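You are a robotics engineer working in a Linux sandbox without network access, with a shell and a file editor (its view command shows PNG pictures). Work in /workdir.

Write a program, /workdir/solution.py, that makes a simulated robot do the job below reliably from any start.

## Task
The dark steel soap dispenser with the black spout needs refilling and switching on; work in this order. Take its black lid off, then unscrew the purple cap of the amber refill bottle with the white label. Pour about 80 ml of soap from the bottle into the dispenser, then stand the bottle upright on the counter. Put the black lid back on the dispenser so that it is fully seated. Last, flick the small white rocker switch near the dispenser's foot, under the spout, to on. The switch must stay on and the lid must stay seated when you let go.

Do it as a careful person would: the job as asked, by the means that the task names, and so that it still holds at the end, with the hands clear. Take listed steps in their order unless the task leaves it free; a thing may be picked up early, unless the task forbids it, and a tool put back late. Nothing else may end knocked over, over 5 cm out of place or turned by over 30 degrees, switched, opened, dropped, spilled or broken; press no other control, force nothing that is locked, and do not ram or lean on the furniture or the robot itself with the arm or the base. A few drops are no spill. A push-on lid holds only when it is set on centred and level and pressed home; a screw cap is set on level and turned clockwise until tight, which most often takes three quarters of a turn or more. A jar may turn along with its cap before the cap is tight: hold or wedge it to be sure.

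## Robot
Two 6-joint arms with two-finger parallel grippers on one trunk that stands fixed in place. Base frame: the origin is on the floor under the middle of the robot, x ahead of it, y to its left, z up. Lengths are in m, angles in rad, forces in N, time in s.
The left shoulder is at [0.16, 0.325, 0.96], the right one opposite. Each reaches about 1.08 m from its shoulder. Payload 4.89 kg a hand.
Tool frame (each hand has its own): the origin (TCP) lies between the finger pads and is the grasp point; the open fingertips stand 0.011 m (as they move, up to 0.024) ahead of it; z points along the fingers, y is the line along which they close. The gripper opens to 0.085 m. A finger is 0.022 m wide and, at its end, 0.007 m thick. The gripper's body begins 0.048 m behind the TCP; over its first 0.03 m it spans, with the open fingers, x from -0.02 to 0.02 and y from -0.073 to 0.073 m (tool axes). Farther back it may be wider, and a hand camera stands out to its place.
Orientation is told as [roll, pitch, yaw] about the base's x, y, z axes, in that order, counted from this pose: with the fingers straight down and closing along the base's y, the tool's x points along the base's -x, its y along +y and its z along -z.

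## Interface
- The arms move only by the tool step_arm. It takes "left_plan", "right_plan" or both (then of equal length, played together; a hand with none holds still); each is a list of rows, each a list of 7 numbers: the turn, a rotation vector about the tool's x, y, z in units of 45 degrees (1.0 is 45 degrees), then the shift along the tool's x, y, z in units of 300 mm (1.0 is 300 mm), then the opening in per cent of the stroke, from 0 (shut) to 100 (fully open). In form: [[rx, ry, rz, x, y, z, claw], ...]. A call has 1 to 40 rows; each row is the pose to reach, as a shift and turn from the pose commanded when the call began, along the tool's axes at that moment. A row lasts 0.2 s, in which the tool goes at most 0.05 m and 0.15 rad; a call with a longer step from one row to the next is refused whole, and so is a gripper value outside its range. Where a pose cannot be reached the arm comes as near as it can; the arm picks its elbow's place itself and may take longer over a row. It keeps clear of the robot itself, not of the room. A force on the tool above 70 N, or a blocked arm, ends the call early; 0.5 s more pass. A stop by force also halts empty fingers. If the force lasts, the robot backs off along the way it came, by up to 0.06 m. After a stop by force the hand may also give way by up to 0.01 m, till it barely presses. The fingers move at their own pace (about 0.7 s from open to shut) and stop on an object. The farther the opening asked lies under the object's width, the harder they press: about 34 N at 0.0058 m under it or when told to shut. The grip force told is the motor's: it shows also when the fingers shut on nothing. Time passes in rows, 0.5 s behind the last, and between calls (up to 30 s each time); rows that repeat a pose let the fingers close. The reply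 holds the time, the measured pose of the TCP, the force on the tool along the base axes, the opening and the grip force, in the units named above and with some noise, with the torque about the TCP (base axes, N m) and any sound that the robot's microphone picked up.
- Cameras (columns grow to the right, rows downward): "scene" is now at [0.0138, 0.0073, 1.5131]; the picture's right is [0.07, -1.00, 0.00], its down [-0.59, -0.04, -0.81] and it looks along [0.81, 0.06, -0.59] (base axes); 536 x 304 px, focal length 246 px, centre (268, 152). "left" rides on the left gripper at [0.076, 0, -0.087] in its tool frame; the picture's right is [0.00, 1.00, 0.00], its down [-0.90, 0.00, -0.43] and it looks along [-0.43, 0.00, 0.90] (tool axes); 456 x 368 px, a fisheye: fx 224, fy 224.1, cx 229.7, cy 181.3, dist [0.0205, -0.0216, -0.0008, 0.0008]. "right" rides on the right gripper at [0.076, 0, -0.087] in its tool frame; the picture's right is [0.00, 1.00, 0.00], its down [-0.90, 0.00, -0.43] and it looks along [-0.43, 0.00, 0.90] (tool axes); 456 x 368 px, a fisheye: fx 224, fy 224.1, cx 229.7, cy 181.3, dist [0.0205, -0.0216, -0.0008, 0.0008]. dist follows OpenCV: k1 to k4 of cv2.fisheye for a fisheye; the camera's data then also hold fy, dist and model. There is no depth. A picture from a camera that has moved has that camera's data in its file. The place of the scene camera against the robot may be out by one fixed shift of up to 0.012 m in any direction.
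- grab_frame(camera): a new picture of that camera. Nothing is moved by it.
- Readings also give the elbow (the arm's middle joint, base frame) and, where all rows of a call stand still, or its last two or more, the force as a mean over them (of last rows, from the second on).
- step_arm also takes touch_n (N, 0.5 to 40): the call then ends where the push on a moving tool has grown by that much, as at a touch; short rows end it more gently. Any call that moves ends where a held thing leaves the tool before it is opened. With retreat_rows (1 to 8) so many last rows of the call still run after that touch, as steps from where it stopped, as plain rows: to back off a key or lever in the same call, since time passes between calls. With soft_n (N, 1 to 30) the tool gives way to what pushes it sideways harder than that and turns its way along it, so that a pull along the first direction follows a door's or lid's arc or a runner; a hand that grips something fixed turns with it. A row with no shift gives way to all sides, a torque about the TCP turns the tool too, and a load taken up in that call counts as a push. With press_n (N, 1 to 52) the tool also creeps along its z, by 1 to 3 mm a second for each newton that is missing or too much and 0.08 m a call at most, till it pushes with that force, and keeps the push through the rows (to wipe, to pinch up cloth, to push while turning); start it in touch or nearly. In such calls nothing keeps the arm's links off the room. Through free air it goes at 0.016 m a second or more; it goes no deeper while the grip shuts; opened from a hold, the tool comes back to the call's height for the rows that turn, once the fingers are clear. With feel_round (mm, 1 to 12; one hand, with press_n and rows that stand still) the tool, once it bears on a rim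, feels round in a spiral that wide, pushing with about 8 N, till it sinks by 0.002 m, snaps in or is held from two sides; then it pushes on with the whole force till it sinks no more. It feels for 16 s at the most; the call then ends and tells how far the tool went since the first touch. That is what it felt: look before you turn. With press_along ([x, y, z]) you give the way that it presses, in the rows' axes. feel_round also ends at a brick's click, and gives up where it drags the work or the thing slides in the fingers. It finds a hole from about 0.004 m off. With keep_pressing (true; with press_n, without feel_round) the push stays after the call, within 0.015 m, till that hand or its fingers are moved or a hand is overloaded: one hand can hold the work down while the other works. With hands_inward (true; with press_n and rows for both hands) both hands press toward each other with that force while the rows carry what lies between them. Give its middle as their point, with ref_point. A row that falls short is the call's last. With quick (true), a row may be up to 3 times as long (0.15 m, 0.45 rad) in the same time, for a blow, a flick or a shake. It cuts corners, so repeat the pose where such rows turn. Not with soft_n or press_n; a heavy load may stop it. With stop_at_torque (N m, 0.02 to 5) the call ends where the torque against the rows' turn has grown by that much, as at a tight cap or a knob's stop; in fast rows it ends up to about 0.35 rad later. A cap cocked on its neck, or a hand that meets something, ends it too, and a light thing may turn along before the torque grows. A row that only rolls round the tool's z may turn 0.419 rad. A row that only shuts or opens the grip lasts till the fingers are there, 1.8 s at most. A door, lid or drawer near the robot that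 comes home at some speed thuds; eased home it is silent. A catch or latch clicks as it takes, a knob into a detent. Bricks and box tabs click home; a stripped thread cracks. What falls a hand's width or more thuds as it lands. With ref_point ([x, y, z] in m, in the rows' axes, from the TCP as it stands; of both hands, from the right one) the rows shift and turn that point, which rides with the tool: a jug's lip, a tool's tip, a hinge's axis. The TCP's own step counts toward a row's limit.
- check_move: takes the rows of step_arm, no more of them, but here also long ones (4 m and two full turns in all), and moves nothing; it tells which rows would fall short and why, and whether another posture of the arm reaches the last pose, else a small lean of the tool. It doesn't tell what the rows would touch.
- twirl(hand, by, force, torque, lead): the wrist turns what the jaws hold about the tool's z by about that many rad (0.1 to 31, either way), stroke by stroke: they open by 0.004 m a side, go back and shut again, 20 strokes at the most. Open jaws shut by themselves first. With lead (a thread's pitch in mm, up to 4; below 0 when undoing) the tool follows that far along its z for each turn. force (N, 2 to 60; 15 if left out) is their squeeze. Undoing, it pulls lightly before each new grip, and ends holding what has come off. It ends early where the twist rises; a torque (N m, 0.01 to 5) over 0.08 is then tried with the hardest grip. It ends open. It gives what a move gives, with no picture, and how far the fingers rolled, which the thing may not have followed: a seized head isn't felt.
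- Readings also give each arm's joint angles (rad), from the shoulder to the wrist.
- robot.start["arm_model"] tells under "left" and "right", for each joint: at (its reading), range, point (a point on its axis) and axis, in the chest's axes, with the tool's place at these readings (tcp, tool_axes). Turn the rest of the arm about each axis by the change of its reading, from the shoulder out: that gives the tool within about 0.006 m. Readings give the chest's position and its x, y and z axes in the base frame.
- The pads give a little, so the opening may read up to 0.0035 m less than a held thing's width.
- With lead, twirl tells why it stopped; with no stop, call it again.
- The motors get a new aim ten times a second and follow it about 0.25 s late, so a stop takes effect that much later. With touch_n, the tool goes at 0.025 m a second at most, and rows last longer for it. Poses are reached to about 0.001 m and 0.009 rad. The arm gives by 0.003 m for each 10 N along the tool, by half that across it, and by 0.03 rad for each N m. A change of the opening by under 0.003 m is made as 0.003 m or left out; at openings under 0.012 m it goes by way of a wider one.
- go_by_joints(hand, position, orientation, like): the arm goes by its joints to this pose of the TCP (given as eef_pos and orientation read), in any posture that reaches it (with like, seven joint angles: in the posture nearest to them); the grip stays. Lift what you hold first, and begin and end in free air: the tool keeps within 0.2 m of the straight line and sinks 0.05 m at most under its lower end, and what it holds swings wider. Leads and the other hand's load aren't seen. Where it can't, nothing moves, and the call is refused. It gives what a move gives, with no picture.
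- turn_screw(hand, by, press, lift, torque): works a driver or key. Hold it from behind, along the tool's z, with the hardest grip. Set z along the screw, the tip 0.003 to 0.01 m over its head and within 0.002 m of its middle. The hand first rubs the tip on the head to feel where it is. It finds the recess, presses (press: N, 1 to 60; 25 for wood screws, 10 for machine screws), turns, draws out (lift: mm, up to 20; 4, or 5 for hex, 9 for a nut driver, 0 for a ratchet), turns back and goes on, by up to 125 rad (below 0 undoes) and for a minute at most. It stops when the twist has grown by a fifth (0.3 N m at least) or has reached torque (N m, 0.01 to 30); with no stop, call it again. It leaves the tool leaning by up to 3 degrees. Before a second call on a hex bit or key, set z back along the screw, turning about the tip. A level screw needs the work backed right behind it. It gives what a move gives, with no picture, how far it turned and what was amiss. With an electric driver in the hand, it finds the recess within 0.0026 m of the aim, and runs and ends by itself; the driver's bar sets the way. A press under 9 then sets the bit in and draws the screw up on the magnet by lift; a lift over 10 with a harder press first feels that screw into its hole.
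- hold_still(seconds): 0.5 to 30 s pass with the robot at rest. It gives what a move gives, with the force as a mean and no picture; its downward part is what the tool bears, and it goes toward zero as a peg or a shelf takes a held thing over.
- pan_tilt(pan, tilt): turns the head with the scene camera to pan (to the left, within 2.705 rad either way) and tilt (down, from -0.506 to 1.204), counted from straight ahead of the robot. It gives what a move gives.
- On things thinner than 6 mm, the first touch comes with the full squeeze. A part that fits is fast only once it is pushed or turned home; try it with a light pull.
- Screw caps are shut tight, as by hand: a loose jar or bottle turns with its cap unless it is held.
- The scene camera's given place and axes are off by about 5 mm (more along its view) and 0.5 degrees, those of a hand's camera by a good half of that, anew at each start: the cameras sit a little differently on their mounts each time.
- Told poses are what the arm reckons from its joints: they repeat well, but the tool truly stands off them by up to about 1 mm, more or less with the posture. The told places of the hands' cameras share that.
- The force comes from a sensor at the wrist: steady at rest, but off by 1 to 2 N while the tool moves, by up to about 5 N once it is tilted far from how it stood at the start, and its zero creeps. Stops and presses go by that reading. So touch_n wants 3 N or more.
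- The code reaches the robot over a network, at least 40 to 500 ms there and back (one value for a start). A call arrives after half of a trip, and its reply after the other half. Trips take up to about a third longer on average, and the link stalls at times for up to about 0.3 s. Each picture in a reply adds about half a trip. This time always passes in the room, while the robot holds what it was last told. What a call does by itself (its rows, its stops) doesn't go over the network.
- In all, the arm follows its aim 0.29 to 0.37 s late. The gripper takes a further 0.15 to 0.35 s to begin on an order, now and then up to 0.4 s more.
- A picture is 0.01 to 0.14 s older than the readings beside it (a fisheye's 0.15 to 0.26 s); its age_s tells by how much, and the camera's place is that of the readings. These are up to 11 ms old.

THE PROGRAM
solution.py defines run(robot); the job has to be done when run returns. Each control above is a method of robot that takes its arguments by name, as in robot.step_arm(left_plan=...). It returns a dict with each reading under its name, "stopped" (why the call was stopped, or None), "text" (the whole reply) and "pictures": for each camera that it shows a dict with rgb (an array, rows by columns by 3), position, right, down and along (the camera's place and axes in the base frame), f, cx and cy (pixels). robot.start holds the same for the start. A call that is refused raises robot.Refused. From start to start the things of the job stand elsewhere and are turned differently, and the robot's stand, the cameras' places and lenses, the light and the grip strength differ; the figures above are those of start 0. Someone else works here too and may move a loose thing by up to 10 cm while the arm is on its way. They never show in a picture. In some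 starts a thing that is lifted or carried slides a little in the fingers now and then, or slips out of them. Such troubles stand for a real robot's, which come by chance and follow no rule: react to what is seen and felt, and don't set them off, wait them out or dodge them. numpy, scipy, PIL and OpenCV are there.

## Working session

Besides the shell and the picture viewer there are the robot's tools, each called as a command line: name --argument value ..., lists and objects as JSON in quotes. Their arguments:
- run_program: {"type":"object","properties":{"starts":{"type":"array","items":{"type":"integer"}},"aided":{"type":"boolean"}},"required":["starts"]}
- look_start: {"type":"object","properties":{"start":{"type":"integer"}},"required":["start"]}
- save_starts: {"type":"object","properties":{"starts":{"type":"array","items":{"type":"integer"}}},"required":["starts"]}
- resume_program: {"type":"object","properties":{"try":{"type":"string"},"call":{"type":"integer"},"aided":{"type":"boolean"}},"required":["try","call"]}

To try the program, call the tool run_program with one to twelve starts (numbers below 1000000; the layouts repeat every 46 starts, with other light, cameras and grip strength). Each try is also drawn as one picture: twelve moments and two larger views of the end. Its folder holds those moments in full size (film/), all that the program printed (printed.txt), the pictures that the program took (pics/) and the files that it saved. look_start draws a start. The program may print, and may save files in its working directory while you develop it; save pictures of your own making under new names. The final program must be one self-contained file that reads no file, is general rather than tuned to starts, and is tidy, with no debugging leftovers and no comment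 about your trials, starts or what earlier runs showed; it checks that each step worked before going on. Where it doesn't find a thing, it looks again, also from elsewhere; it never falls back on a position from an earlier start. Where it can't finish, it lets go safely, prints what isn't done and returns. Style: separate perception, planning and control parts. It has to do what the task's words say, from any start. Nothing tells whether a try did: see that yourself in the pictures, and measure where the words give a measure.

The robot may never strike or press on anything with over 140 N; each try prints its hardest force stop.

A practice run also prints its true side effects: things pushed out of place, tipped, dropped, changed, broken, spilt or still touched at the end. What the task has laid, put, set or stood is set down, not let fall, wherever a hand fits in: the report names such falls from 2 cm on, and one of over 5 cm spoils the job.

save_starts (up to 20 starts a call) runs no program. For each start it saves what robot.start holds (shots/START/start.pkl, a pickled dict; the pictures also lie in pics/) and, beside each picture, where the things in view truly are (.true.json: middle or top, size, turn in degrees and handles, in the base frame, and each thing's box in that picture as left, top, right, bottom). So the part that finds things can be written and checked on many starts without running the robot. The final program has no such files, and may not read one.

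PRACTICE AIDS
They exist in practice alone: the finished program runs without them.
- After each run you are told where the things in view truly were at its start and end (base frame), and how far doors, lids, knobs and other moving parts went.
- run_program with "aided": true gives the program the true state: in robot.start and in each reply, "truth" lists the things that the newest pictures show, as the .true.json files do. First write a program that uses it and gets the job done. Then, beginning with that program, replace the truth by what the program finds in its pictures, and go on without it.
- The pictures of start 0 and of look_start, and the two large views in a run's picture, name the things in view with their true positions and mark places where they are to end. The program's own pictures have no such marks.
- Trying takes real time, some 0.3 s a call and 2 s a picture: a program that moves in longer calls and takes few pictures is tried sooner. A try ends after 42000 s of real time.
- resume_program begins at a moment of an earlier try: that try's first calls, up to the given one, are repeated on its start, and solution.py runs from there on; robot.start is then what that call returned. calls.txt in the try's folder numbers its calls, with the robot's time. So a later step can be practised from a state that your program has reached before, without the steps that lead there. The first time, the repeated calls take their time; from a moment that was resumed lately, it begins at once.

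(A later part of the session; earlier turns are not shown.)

```bash
cd /workdir/runs; for d in 045_*; do echo == $d; cat $d/printed.txt; done; ls 045_start89; ls 045_start89/pics | wc -l; sed -n 420,900p ../solution.py
```

```text
== 045_start123
== 045_start134
== 045_start147
== 045_start158
== 045_start175
== 045_start89
calls.txt
film
film.png
pics
printed.txt
solution.py
172

def fit_outline(shape, views, guess, spread, reaches=(6, 4, 3, 2, 2), frame=np.eye(3), masked=True):
    """Moves a shape from `guess` onto the edges in the views. `spread` tells how far it may be off
    in shift and turn along the axes of `frame`."""
    pose, total = guess, np.zeros(6)
    stiffness = np.diag(1 / np.square(spread))
    for reach in reaches:
        rows, offsets, clarity, count = [], [], [], 0
        for view in views:
            points, normals, shades = shape.edges(pose, view.eye, 0.012 * np.linalg.norm(view.eye - pose.at))
            pixels, outward, scale = view.across(points, normals)
            keep = view.sees(pixels) | (not masked)
            count += len(keep)
            offset, clear = view.nearest_edges(pixels[keep], outward[keep], shades[keep], reach)
            levers = np.hstack([normals @ frame, np.cross(points - pose.at, normals) @ frame])
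            rows.append((scale[:, None] * levers)[keep])
            offsets.append(offset)
            clarity.append(clear)
        rows, offsets, clarity = np.vstack(rows), np.concatenate(offsets), np.concatenate(clarity)
        if len(rows) < 12:
            return Match(guess, 0.0, 0.0)
        step = np.zeros(6)
        for slack in (reach, reach / 2, reach / 3, reach / 4):
            weights = 0.5 * clarity / (1 + ((offsets - rows @ step) / slack) ** 2) ** 2
            step = np.linalg.solve(rows.T @ (weights[:, None] * rows) + stiffness,
                                   rows.T @ (weights * offsets) - stiffness @ total)
        total += step
        pose = pose.turned(frame @ step[3:]).shifted(frame @ step[:3])
    score = np.mean(clarity * np.exp(-0.5 * ((offsets - rows @ step) / 0.8) ** 2))
    return Match(pose, float(score), len(rows) / count)


# ======================================================================================
# Perception: finding the things
# ======================================================================================

RED, GREEN, BLUE = 0, 1, 2
FIXED = 1e-5  # the spread of what may not move in a fit
WIDE_FIT = (9, 6, 4, 3, 2, 2)  # pixels that a rough guess is searched round, step by step


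def grid_round(middle, reach, step):
    """Places on a level square grid; `reach` is one half-width or one for each of x and y."""
    xs, ys = (np.arange(-round(half / step), round(half / step) + 1) * step for half in np.broadcast_to(reach, 2))
    return np.array([(x, y, 0.0) for x in xs for y in ys]) + middle


def measure_mount(view):
    """Offset of a hand camera from its told place, from how it sees its own open fingers."""
    points, normals, _ = OPEN_FINGERS.edges(view.tool, view.eye, 0.002)
    _, outward, _ = view.across(points, normals)
    shifts = np.array(list(itertools.product(np.arange(-0.008, 0.0081, 0.001), repeat=3)))
    pixels = view.project(points + (shifts @ view.tool.axes.T)[:, None])
    step = np.linalg.norm(sample(view.colour, pixels + outward) - sample(view.colour, pixels - outward), axis=-1)
    step /= sample(view.light, pixels) + 1
    best = shifts[np.argmax((step / (step + 0.3)).mean(axis=1) - 500 * (shifts ** 2).sum(axis=1))]
    spread = [0.002] * 3 + [FIXED] * 3
    match = fit_outline(OPEN_FINGERS, [view], view.tool @ Pose(best), spread, (3, 2, 1.5), masked=False)
    return -view.tool.local(match.pose.at)


def outline_scores(shape, views, pose, shifts):
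    """How well the shape's outline meets edges when it stands at `pose` plus each small shift."""
    total = np.zeros(len(shifts))
    for view in views:
        points, normals, _ = shape.edges(pose, view.eye, 0.008)
        _, outward, _ = view.across(points, normals)
        direction = np.round(np.arctan2(outward[:, 1], outward[:, 0]) * 8 / np.pi).astype(int) % 8
        limit = np.array(view.usable.shape[::-1]) - 1
        pixels = np.clip(np.round(view.project(points + shifts[:, None])).astype(int), 0, limit)
        total += view.edge_maps[direction, pixels[..., 1], pixels[..., 0]].sum(axis=1) / max(len(points), 1)
    return total / len(views)


def peaks(places, scores, count, apart):
    """The best places, no two of them closer than `apart`."""
    scores, chosen = scores.copy(), []
    while len(chosen) < count and np.isfinite(scores.max()):
        chosen.append(places[np.argmax(scores)])
        scores[np.linalg.norm(places - chosen[-1], axis=1) < apart] = -np.inf
    return chosen


def scan_outline(shape, views, middle, reach, step, yaw=0.0):
    """Outline scores over a region, tile by tile."""
    shifts = grid_round(np.zeros(3), 5 * step, step)
    tiles = grid_round(middle, reach, 11 * step)
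    scores = [outline_scores(shape, views, Pose.standing(tile, yaw), shifts) for tile in tiles]
    return (tiles[:, None] + shifts).reshape(-1, 3), np.concatenate(scores)


def colourfulness(views, places, height):
    """Mean colour saturation seen at a height above each place."""
    maps = [cv2.blur(np.ptp(view.colour, axis=2) / (view.colour.sum(axis=2) + 40), (3, 3)) for view in views]
    return np.mean([sample(image, view.project(places + UP * height)) for image, view in zip(maps, views)], axis=0)


def off_bare(counter, places):
    """Which places were not bare counter when it was mapped."""
    return counter.room_at(places) <= 0 if counter else np.zeros(len(places), bool)


def standing_spread(shift, height, yaw):
    return [shift, shift, height, FIXED, FIXED, yaw]


def search_dispenser(shape, views, middle, reach, counter=None):
    """Looks for a colourless column on the counter, then for the spout round it."""
    step = min(0.006, 0.015 * min(np.linalg.norm(view.eye - middle) for view in views))
    places, scores = scan_outline(COLUMN, views, middle, reach, step)
    scores -= 0.05 * off_bare(counter, places)
    scores -= np.maximum(sum(colourfulness(views, places, height) for height in (0.04, 0.1, 0.14)) / 3 - 0.12, 0)
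    shifts = grid_round(np.zeros(3), 0.009, 0.003)
    guesses = []
    for place in peaks(places, scores, 5, 0.025):
        poses = [Pose.standing(place, yaw) for yaw in deg(np.arange(0, 360, 8))]
        table = np.array([outline_scores(shape, views, pose, shifts) for pose in poses])
        which, shift = np.unravel_index(table.argmax(), table.shape)
        guesses.append(poses[which].shifted(shifts[shift]))
    matches = [fit_outline(shape, views, guess, standing_spread(0.01, 0.002, 0.2), (4, 3, 2, 2)) for guess in guesses]
    return max(matches, key=lambda match: match.score)


def bluishness(views, places):
    """How much bluer a lid-sized patch at each place is than the counter all round it."""
    total = np.zeros(len(places))
    for view in views:
        blue = cv2.blur(view.tint(BLUE, GREEN), (3, 3))
        inside, outside = (sample(blue, view.project(places[:, None] + ring([radius], z, count=8)))
                           for radius, z in ((0.019, LID_HEIGHT), (0.05, 0.0)))
        shown = view.sees(view.project(places + UP * LID_HEIGHT))
        total += shown * np.clip(np.percentile(inside, 20, axis=1) - np.percentile(outside, 70, axis=1), -0.02, 0.03)
    return total / len(views)


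def search_lid(shape, views, middle, reach, counter):
    """Looks for a bluish patch on the counter, then for the lid's oval outline there."""
    places = grid_round(middle, reach, 0.006)
    scores = bluishness(views, places) - 0.02 * off_bare(counter, places)
    guesses = [Pose.standing(place, yaw) for place in peaks(places, scores, 4, 0.03) for yaw in deg([0, 60, 120])]
    matches = [fit_outline(shape, views, guess, standing_spread(0.008, 0.001, 0.5), WIDE_FIT) for guess in guesses]
    bluish = bluishness(views, np.array([match.pose.at for match in matches])) > 0
    return matches[np.argmax(bluish * [match.score * np.sqrt(match.shown) for match in matches])]


def bottle_scores(views, places, capped):
    """How much each place looks like an amber column with a purple top."""
    total = np.zeros(len(places))
    for view in views:
        warmth = np.minimum(view.tint(RED, BLUE), 1.6 * view.tint(GREEN, BLUE))
        amber = cv2.blur(np.clip((warmth - 0.12) / 0.15, 0, 1), (3, 3))
        aside = unit(np.cross(places - view.eye, UP))

        def seen(image, offset, height):
            return sample(image, view.project(places + aside * offset + UP * height))

        inside = [(0, 0.012), (0, 0.168), (-0.022, 0.14), (0.022, 0.14), (-0.024, 0.07), (0.024, 0.07), (0, 0.125)]
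        total += np.mean([seen(amber, *spot) for spot in inside], axis=0)
        total -= np.mean([seen(amber, offset, 0.14) for offset in (-0.045, 0.045)], axis=0) / 2
        if capped:
            total += seen(purple_map(view), 0, 0.193) / 2
    return total / len(views)


def purple_map(view):
    purple = np.minimum(view.tint(BLUE, GREEN), 2 * view.tint(RED, GREEN))
    return cv2.blur(np.clip((purple - 0.03) / 0.08, 0, 1), (3, 3))


def is_capped(view, bottle):
    return sample(purple_map(view), view.project(bottle.point(ring([0.008], CAP_TOP - 0.004, count=8)))).mean() > 0.5


def search_cap(shape, views, middle, reach, counter):
    """Looks for a purple spot on the bare counter."""
    places = grid_round(middle, reach, 0.005)
    scores = np.mean([sample(purple_map(view), view.project(places + UP * 0.008)) for view in views], axis=0)
    scores -= off_bare(counter, places)
    if scores.max() < 0.3:
        return Match(Pose(middle), 0.0, 0.0)
    near_best = np.linalg.norm(places - places[scores.argmax()], axis=1) < 0.03
    guess = Pose(places[near_best & (scores > 0.8 * scores.max())].mean(axis=0))
    return fit_outline(shape, views, guess, standing_spread(0.006, 0.001, FIXED), (6, 4, 3, 2, 2))


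def search_bottle(shape, views, middle, reach, counter=None, height_reach=0.0):
    """Looks for the bottle by its colours, also for the level it stands on if `height_reach` allows."""
    for spread, step, rise in ((reach, 0.012, height_reach), (0.018, 0.003, min(height_reach, 0.012))):
        places = np.vstack([grid_round(middle + UP * z, spread, step) for z in np.arange(-rise, rise + 1e-6, step)])
        scores = bottle_scores(views, places, shape is CAPPED_BOTTLE) - 0.1 * off_bare(counter, places)
        middle = places[scores > scores.max() - 0.01].mean(axis=0) if step < 0.01 else places[scores.argmax()]
    if scores.max() < 0.35:
        return Match(Pose(middle), 0.0, 0.0)
    spread = standing_spread(0.01, 0.01 if height_reach else 0.001, FIXED)
    return fit_outline(shape, views, Pose(middle), spread, WIDE_FIT)


def is_upturned(views, lid):
    """Whether the lid shows the sharp edge of its underside rather than the rounded one of its top."""
    upright, upturned = (fit_outline(shape, views, lid, standing_spread(0.004, 0.001, 0.1), (4, 3, 2, 2))
                         for shape in (LID, UPTURNED_LID))
    return upturned.score > upright.score + 0.05


def fit_held_tall(shape, view, expected, spin):
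    """Where a tall thing is between the pads. It may have slid down, and tilted about their line of closing."""
    tool = view.tool
    still = fit_outline(shape, [view], expected, [0.002, 0.001, 0.001, FIXED, FIXED, spin], (6, 4, 3, 2), tool.axes)
    down = tool.axes[:, 1] * tool.axes[2, 1] - UP
    guesses = [expected.turned(tool.axes[:, 1] * tilt, tool.at).shifted(down * drop)
               for drop in (0.0, 0.005, 0.01, 0.016, 0.023) for tilt in (0.0, -0.08, 0.08)]
    slid = [fit_outline(shape, [view], guess, [0.004, 0.001, 0.003, FIXED, 0.02, spin], (10, 6, 4, 3, 2), tool.axes)
            for guess in guesses]
    return max([still] + slid,
               key=lambda match: match.score + 0.12 * (match is still) - 0.5 * match.pose.gap_to(expected)[1])


def fit_held_flat(shape, view, expected):
    """Where a flat thing is between the pads: where it was grasped, unless it has clearly slid or turned."""
    axis = expected.axes[:, 2]
    still = fit_outline(shape, [view], expected, standing_spread(0.0004, 0.0007, 0.02), (4, 3, 2), expected.axes)
    guesses = [expected.shifted(axis * rise).turned(axis * spin)
               for rise in (-0.008, -0.004, 0.0, 0.004, 0.008) for spin in (-0.2, 0.0, 0.2)]
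    slid = [fit_outline(shape, [view], guess, standing_spread(0.0004, 0.002, 0.05), (6, 4, 3, 2), expected.axes)
            for guess in guesses]
    still.pose = expected
    return max([still] + slid,
               key=lambda match: match.score + 0.1 * (match is still) - 0.4 * match.pose.gap_to(expected)[1])


def fit_held(name, shape, view, expected):
    if name in ("lid", "cap"):
        return fit_held_flat(shape, view, expected)
    return fit_held_tall(shape, view, expected, 0.005 if name == "bottle" else 0.05)


def wall_pixels(view, bottle, angles, heights):
    """Where the bottle's wall lies in a view; the angles count from the side that is turned to the eye."""
    angles = azimuth_of(bottle.local(view.eye)) + angles
    wall = np.broadcast_arrays(0.0315 * np.cos(angles), 0.0315 * np.sin(angles), heights[:, None])
    return view.project(bottle.point(np.stack(wall, axis=-1)))


def is_glass(view, pixels):
    return sample(view.tint(RED, BLUE), pixels) > 0.17


def shows_inside(view, bottle):
    """Whether the label leaves enough of the near wall free to see the soap."""
    pixels = wall_pixels(view, bottle, np.arcsin(np.linspace(-0.85, 0.85, 30)), np.linspace(0.035, 0.09, 8))
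    return is_glass(view, pixels).mean() > 0.45


def measure_level(sightings, highest):
    """Height of the soap over the bottle's foot, and its lead in evidence over any other height, from
    (view, bottle pose) pairs. Under the level the far wall looks darker and the near wall redder."""
    heights = np.arange(0.0, highest + 0.005, 0.00025)
    evidence = np.zeros(len(heights))
    for view, bottle in sightings:
        for angles, mix in ((np.linspace(110, 250, 40), [0.5, 0.5, 0.0]), (np.linspace(-50, 50, 20), [-1.5, 1.5, 0.0])):
            pixels = wall_pixels(view, bottle, deg(angles), heights)
            tone = np.log(sample(view.colour, pixels) + 10) @ np.array(mix)
            step = np.min([np.roll(tone, -span, axis=0) - np.roll(tone, span, axis=0) for span in (5, 12, 24)], axis=0)
            off_label = ndimage.minimum_filter(is_glass(view, pixels), (25, 3))
            evidence += (np.clip(step, -0.25, 0.25) * off_label).sum(axis=1)
    evidence[:12] = evidence[-12:] = 0
    best = evidence.argmax()
    near = slice(max(best - 8, 0), best + 9)
    weights = np.maximum(evidence[near] - 0.6 * evidence[best], 1e-9)
    rival = evidence[np.abs(heights - heights[best]) > 0.004].max()
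    return float(np.average(heights[near], weights=weights)), float(evidence[best] - rival)


def patch_sizes(cells):
    """For each marked cell the size of the patch that it belongs to; 0 for the others."""
    patches = ndimage.label(cells, np.ones((3, 3)))[0]
    return np.bincount(patches.ravel())[patches] * cells


class Counter:
    """A map of the counter top: where it is bare, where it ends, and how high the clutter stands."""

    CELL, LOW, TALL = 0.005, 0.045, 0.30  # thin clutter hardly shows, so none is taken for lower than LOW

    def __init__(self, views, level, things):
        """`things` are (shape, pose) pairs of the job's own things, which are left out of the map."""
        self.level, self.level_readings = level, [level]
        self.corner = np.array([0.35, -0.85, level])
        rows, columns = np.indices((200, 340))
        self.cells = self.corner + self.CELL * np.stack([rows, columns, 0 * rows], axis=-1)
        feet = np.array([pose.at for _, pose in things])
        from_feet = np.linalg.norm(self.cells[:, :, None, :2] - feet[:, :2], axis=-1).min(axis=-1)
        flats = [self.flatten(view, things) for view in views]
        inside = self.behind_edge(flats, feet)
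        plains = [self.plain(image, known & inside, from_feet < 0.2) for image, known in flats]
        hidden = ~np.any([known for _, known in flats], axis=0)
        unframed = [plain & self.wide_parts(patch_sizes(known & inside & ~plain) < 6, 0.03)
                    for plain, (_, known) in zip(plains, flats)]
        bare = np.any(unframed, axis=0) | (from_feet < 0.045) | (hidden & (from_feet < 0.12))
        bare = ndimage.binary_opening(ndimage.binary_closing(bare, np.ones((2, 2))), iterations=3)
        bare |= ndimage.binary_dilation(~inside, iterations=5)  # the edge itself gleams
        bare |= (patch_sizes(~bare) < 180) & (from_feet < 0.14)  # shadow or glare
        bare = (self.wide_parts(bare, 0.075) | (bare & (from_feet < 0.09))) & inside
        bare &= patch_sizes(bare) > bare.sum() / 4
        self.room = ndimage.distance_transform_edt(bare) * self.CELL
        self.top = np.where(inside, np.where(bare, 0.0, np.maximum(self.carve(views, plains), self.LOW)), -0.02)
        self.levels = np.array([-0.001, self.LOW + 0.001, 0.06, 0.09, 0.12, 0.16, 0.2, 0.25, self.TALL + 0.001])
        distances = [ndimage.distance_transform_edt(self.top <= low) for low in np.r_[-0.01, 0.001, self.levels[1:-1]]]
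        self.distances = np.dstack(distances).astype(np.float32) * self.CELL

    def note_level(self, level):
        self.level_readings.append(level)
        self.level = float(np.median(self.level_readings))

    def under(self, pose):
        """The pose at the height of the counter's top."""
        return Pose(np.r_[pose.at[:2], self.level], pose.axes)

    def flatten(self, view, things):
        """The view as if from straight above, and the cells that it shows."""
        mask = view.usable.copy()
        for shape, pose in things:
            view.blank_shape(mask, shape, pose)
        pixels = view.project(self.cells)
        return sample(view.colour, pixels), sample(cv2.erode(mask, np.ones((5, 5))), pixels, cv2.INTER_NEAREST) > 0

    def behind_edge(self, flats, feet):
        """The cells beyond the front edge: the first long straight line between the things and the robot."""
        band = np.abs(self.cells[..., 1] - feet[:, 1].mean()) < 0.35
        steps, weights = [], []
        for image, known in flats:
            step = np.linalg.norm(np.gradient(np.log(image + 30), axis=0), axis=-1)
            steps.append((step / (step + 0.1))[known & band])
            weights.append(self.cells[known & band])
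        steps, spots = np.concatenate(steps), np.vstack(weights)

        def profile(direction):
            bins = np.maximum(np.round(spots @ direction / self.CELL).astype(int), 0)
            return np.bincount(bins, steps) / (np.bincount(bins) + 20)

        inward = max(map(heading, deg(np.arange(-20, 21))), key=lambda way: np.square(np.diff(profile(way))).sum())
        lines = profile(inward)[:int(((feet @ inward).min() - 0.03) / self.CELL)]
        self.edge = np.nonzero(lines > 0.55 * lines.max())[0].max() * self.CELL
        return self.cells @ inward > self.edge

    @staticmethod
    def plain(image, known, seed):
        """The cells that have the counter's own colour; glare may brighten it."""
        if (known & seed).sum() < 50:
            return np.zeros_like(known)
        tone = np.log(image + 15)
        light = tone.mean(axis=-1)
        usual = known & seed & (light <= np.percentile(light[known & seed], 60))
        hue = tone - light[..., None]
        off_hue = np.linalg.norm(hue - np.median(hue[usual], axis=0), axis=-1)
        off_light = light - np.median(light[usual])
        rough = np.hypot(*np.gradient(light))
        return known & (off_hue < 0.085) & (off_light > -0.45) & (off_light < 0.6) & (rough < 0.11)

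    def wide_parts(self, cells, radius):
        """Those of some cells that a disc can cover: without the pockets and gaps between clutter."""
        middles = ndimage.distance_transform_edt(cells) * self.CELL > radius
        return ndimage.distance_transform_edt(~middles) * self.CELL <= radius

    def carve(self, views, plains):
        """For each cell, the lowest height over which some view looks past it onto bare counter."""
        top = np.full(self.cells.shape[:2], self.TALL)
        for view, plain in zip(views, plains):
            plain = ndimage.binary_opening(plain, iterations=1).astype(np.uint8)
            for height in np.arange(0.01, min(self.TALL, 0.8 * (view.eye[2] - self.level)), 0.01):
                stretch = (view.eye[2] - self.level) / (view.eye[2] - self.level - height)
                hits = (view.eye + (self.cells - view.eye) * stretch - self.corner) / self.CELL
                top = np.where(sample(plain, hits[..., 1::-1], cv2.INTER_NEAREST) > 0, np.minimum(top, height), top)
        return ndimage.median_filter(top, 3)

    def look_up(self, table, points):
        cells = np.clip((np.asarray(points)[..., :2] - self.corner[:2]) / self.CELL, 0, np.array(self.top.shape) - 1)
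        return sample(table, cells[..., ::-1])

    def room_at(self, points):
        """Distance to the nearest clutter or edge."""
        return self.look_up(self.room, points)

    def distance(self, points):
        """Distances of points in space from the counter's top, and from the clutter on it."""
        above = np.maximum(points[:, 2:] - self.level - self.levels, 0)
        distances = np.hypot(self.look_up(self.distances, points), above)
        return np.array([distances[:, 0], distances[:, 1:].min(axis=1)])


# ======================================================================================
# Planning: the arms and what they may run into
# ======================================================================================

LEFT, RIGHT = "left", "right"
OTHER = {LEFT: RIGHT, RIGHT: LEFT}
CAMERA_AT, CAMERA_TILT = np.array([0.076, 0.0, -0.087]), 0.445
MARGIN = 0.006  # the least clearance that a planned pose must have


def side_pose(at, azimuth, dip):
    """The tool pointing along an azimuth, dipped a little, with its camera on top."""
    return Pose(np.asarray(at, float), axes_along(heading(azimuth) * np.cos(dip) - UP * np.sin(dip), UP))


def overhead_pose(at, camera_azimuth, lean=0.0):
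    """The tool pointing down, or leaning toward the side that its camera is on."""
    return Pose(np.asarray(at, float), axes_along(-UP, heading(camera_azimuth)) @ turn([0, lean, 0]))


def viewing_pose(target, azimuth, slant, distance):
    """An overhead tool pose whose camera looks at a point along an azimuth, slanting from the vertical."""
    axes = overhead_pose(np.zeros(3), azimuth + np.pi, CAMERA_TILT - slant).axes
    sight = heading(azimuth) * np.sin(slant) - UP * np.cos(slant)
    return Pose(np.asarray(target) - sight * distance - axes @ CAMERA_AT, axes)


def side_viewing_pose(target, azimuth, slant, distance):
    """The same sight with the camera on top of the tool."""
    axes = side_pose(UP, azimuth, np.pi / 2 - slant - CAMERA_TILT).axes
    sight = heading(azimuth) * np.sin(slant) - UP * np.cos(slant)
    return Pose(np.asarray(target) - sight * distance - axes @ CAMERA_AT, axes)


class Arm:
    """Closed-form kinematics of one arm, elbow up. The right wrist is flipped so that its links
    lie above the tool in a grasp from the side."""

    def __init__(self, start, hand):
        model = start["arm_model"][hand]
        points, axes = np.array(model["point"]), np.array(model["axis"])
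        self.side = 1.0 if hand == RIGHT else -1.0
        self.base = points[0] + start["chest position"]
        self.range = np.array(model["range"])
        self.upper = np.linalg.norm(np.cross(points[3] - points[1], axes[1]))
        self.lower = np.linalg.norm(np.cross(points[4] - points[3], axes[1]))
        self.offset = abs((points[5] - points[0]) @ axes[1])
        self.drop = abs((points[6] - points[5]) @ axes[5])
        self.length = abs((model["tcp"] - points[5]) @ axes[6])

    def bearing(self, point):
        return azimuth_of(point - self.base)

    def joints(self, pose):
        """The seven joint readings at a pose, or None if it is out of reach."""
        z = pose.axes[:, 2]
        wrist = pose.at - z * self.length - self.base
        radius = np.hypot(wrist[0], wrist[1])
        if radius < 1.7 * self.offset:
            return None
        swing = azimuth_of(wrist) - self.side * np.arcsin(self.offset / radius)
        ahead, inward = heading(swing), self.side * heading(swing + np.pi / 2)
        bend = -self.side * np.arccos(np.clip(z @ inward, -1, 1))
        pitch = np.arctan2(self.side * (z @ ahead), self.side * z[2])
        link = np.cos(pitch) * ahead - np.sin(pitch) * UP
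        out, up = (wrist - link * self.drop) @ ahead, wrist[2] - link[2] * self.drop
        cosine = (out ** 2 + up ** 2 - self.upper ** 2 - self.lower ** 2) / (2 * self.upper * self.lower)
        if abs(cosine) > 1:
            return None
        elbow = np.arccos(cosine)
        lift = np.arctan2(out, up) - np.arctan2(self.lower * np.sin(elbow), self.upper + self.lower * cosine)
        middle = self.range[4].mean()
        roll = self.side * np.arctan2(link @ pose.axes[:, 1], -link @ pose.axes[:, 0])
        return np.array([self.side * swing, lift, 0, elbow, middle + wrap(lift + elbow - pitch - middle), bend, roll])

    def frames(self, joints):
        """The tool's pose, and the arm's tubes as (from, to, radius)."""
        swing, lift, _, elbow, nod, bend, roll = joints
        ahead, inward = heading(self.side * swing), self.side * heading(self.side * swing + np.pi / 2)
        pitch = lift + elbow - nod
        link = np.cos(pitch) * ahead - np.sin(pitch) * UP
        middle = self.base + self.upper * (np.sin(lift) * ahead + np.cos(lift) * UP)
        first = middle + self.lower * (np.sin(lift + elbow) * ahead + np.cos(lift + elbow) * UP)
        second = first + inward * self.offset
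        third = second + link * self.drop
        z = inward * np.cos(bend) - (np.sin(pitch) * ahead + np.cos(pitch) * UP) * np.sin(bend)
        tubes = [(middle, first - 0.01 * unit(first - middle), 0.058),
                 (first - 0.025 * inward, second, 0.047),
                 (second - 0.025 * link, third, 0.047),
                 (third - 0.025 * z, third + (self.length - 0.105) * z, 0.044)]
        return Pose(third + z * self.length, axes_along(z, turn(z * self.side * roll) @ -link)), tubes
```

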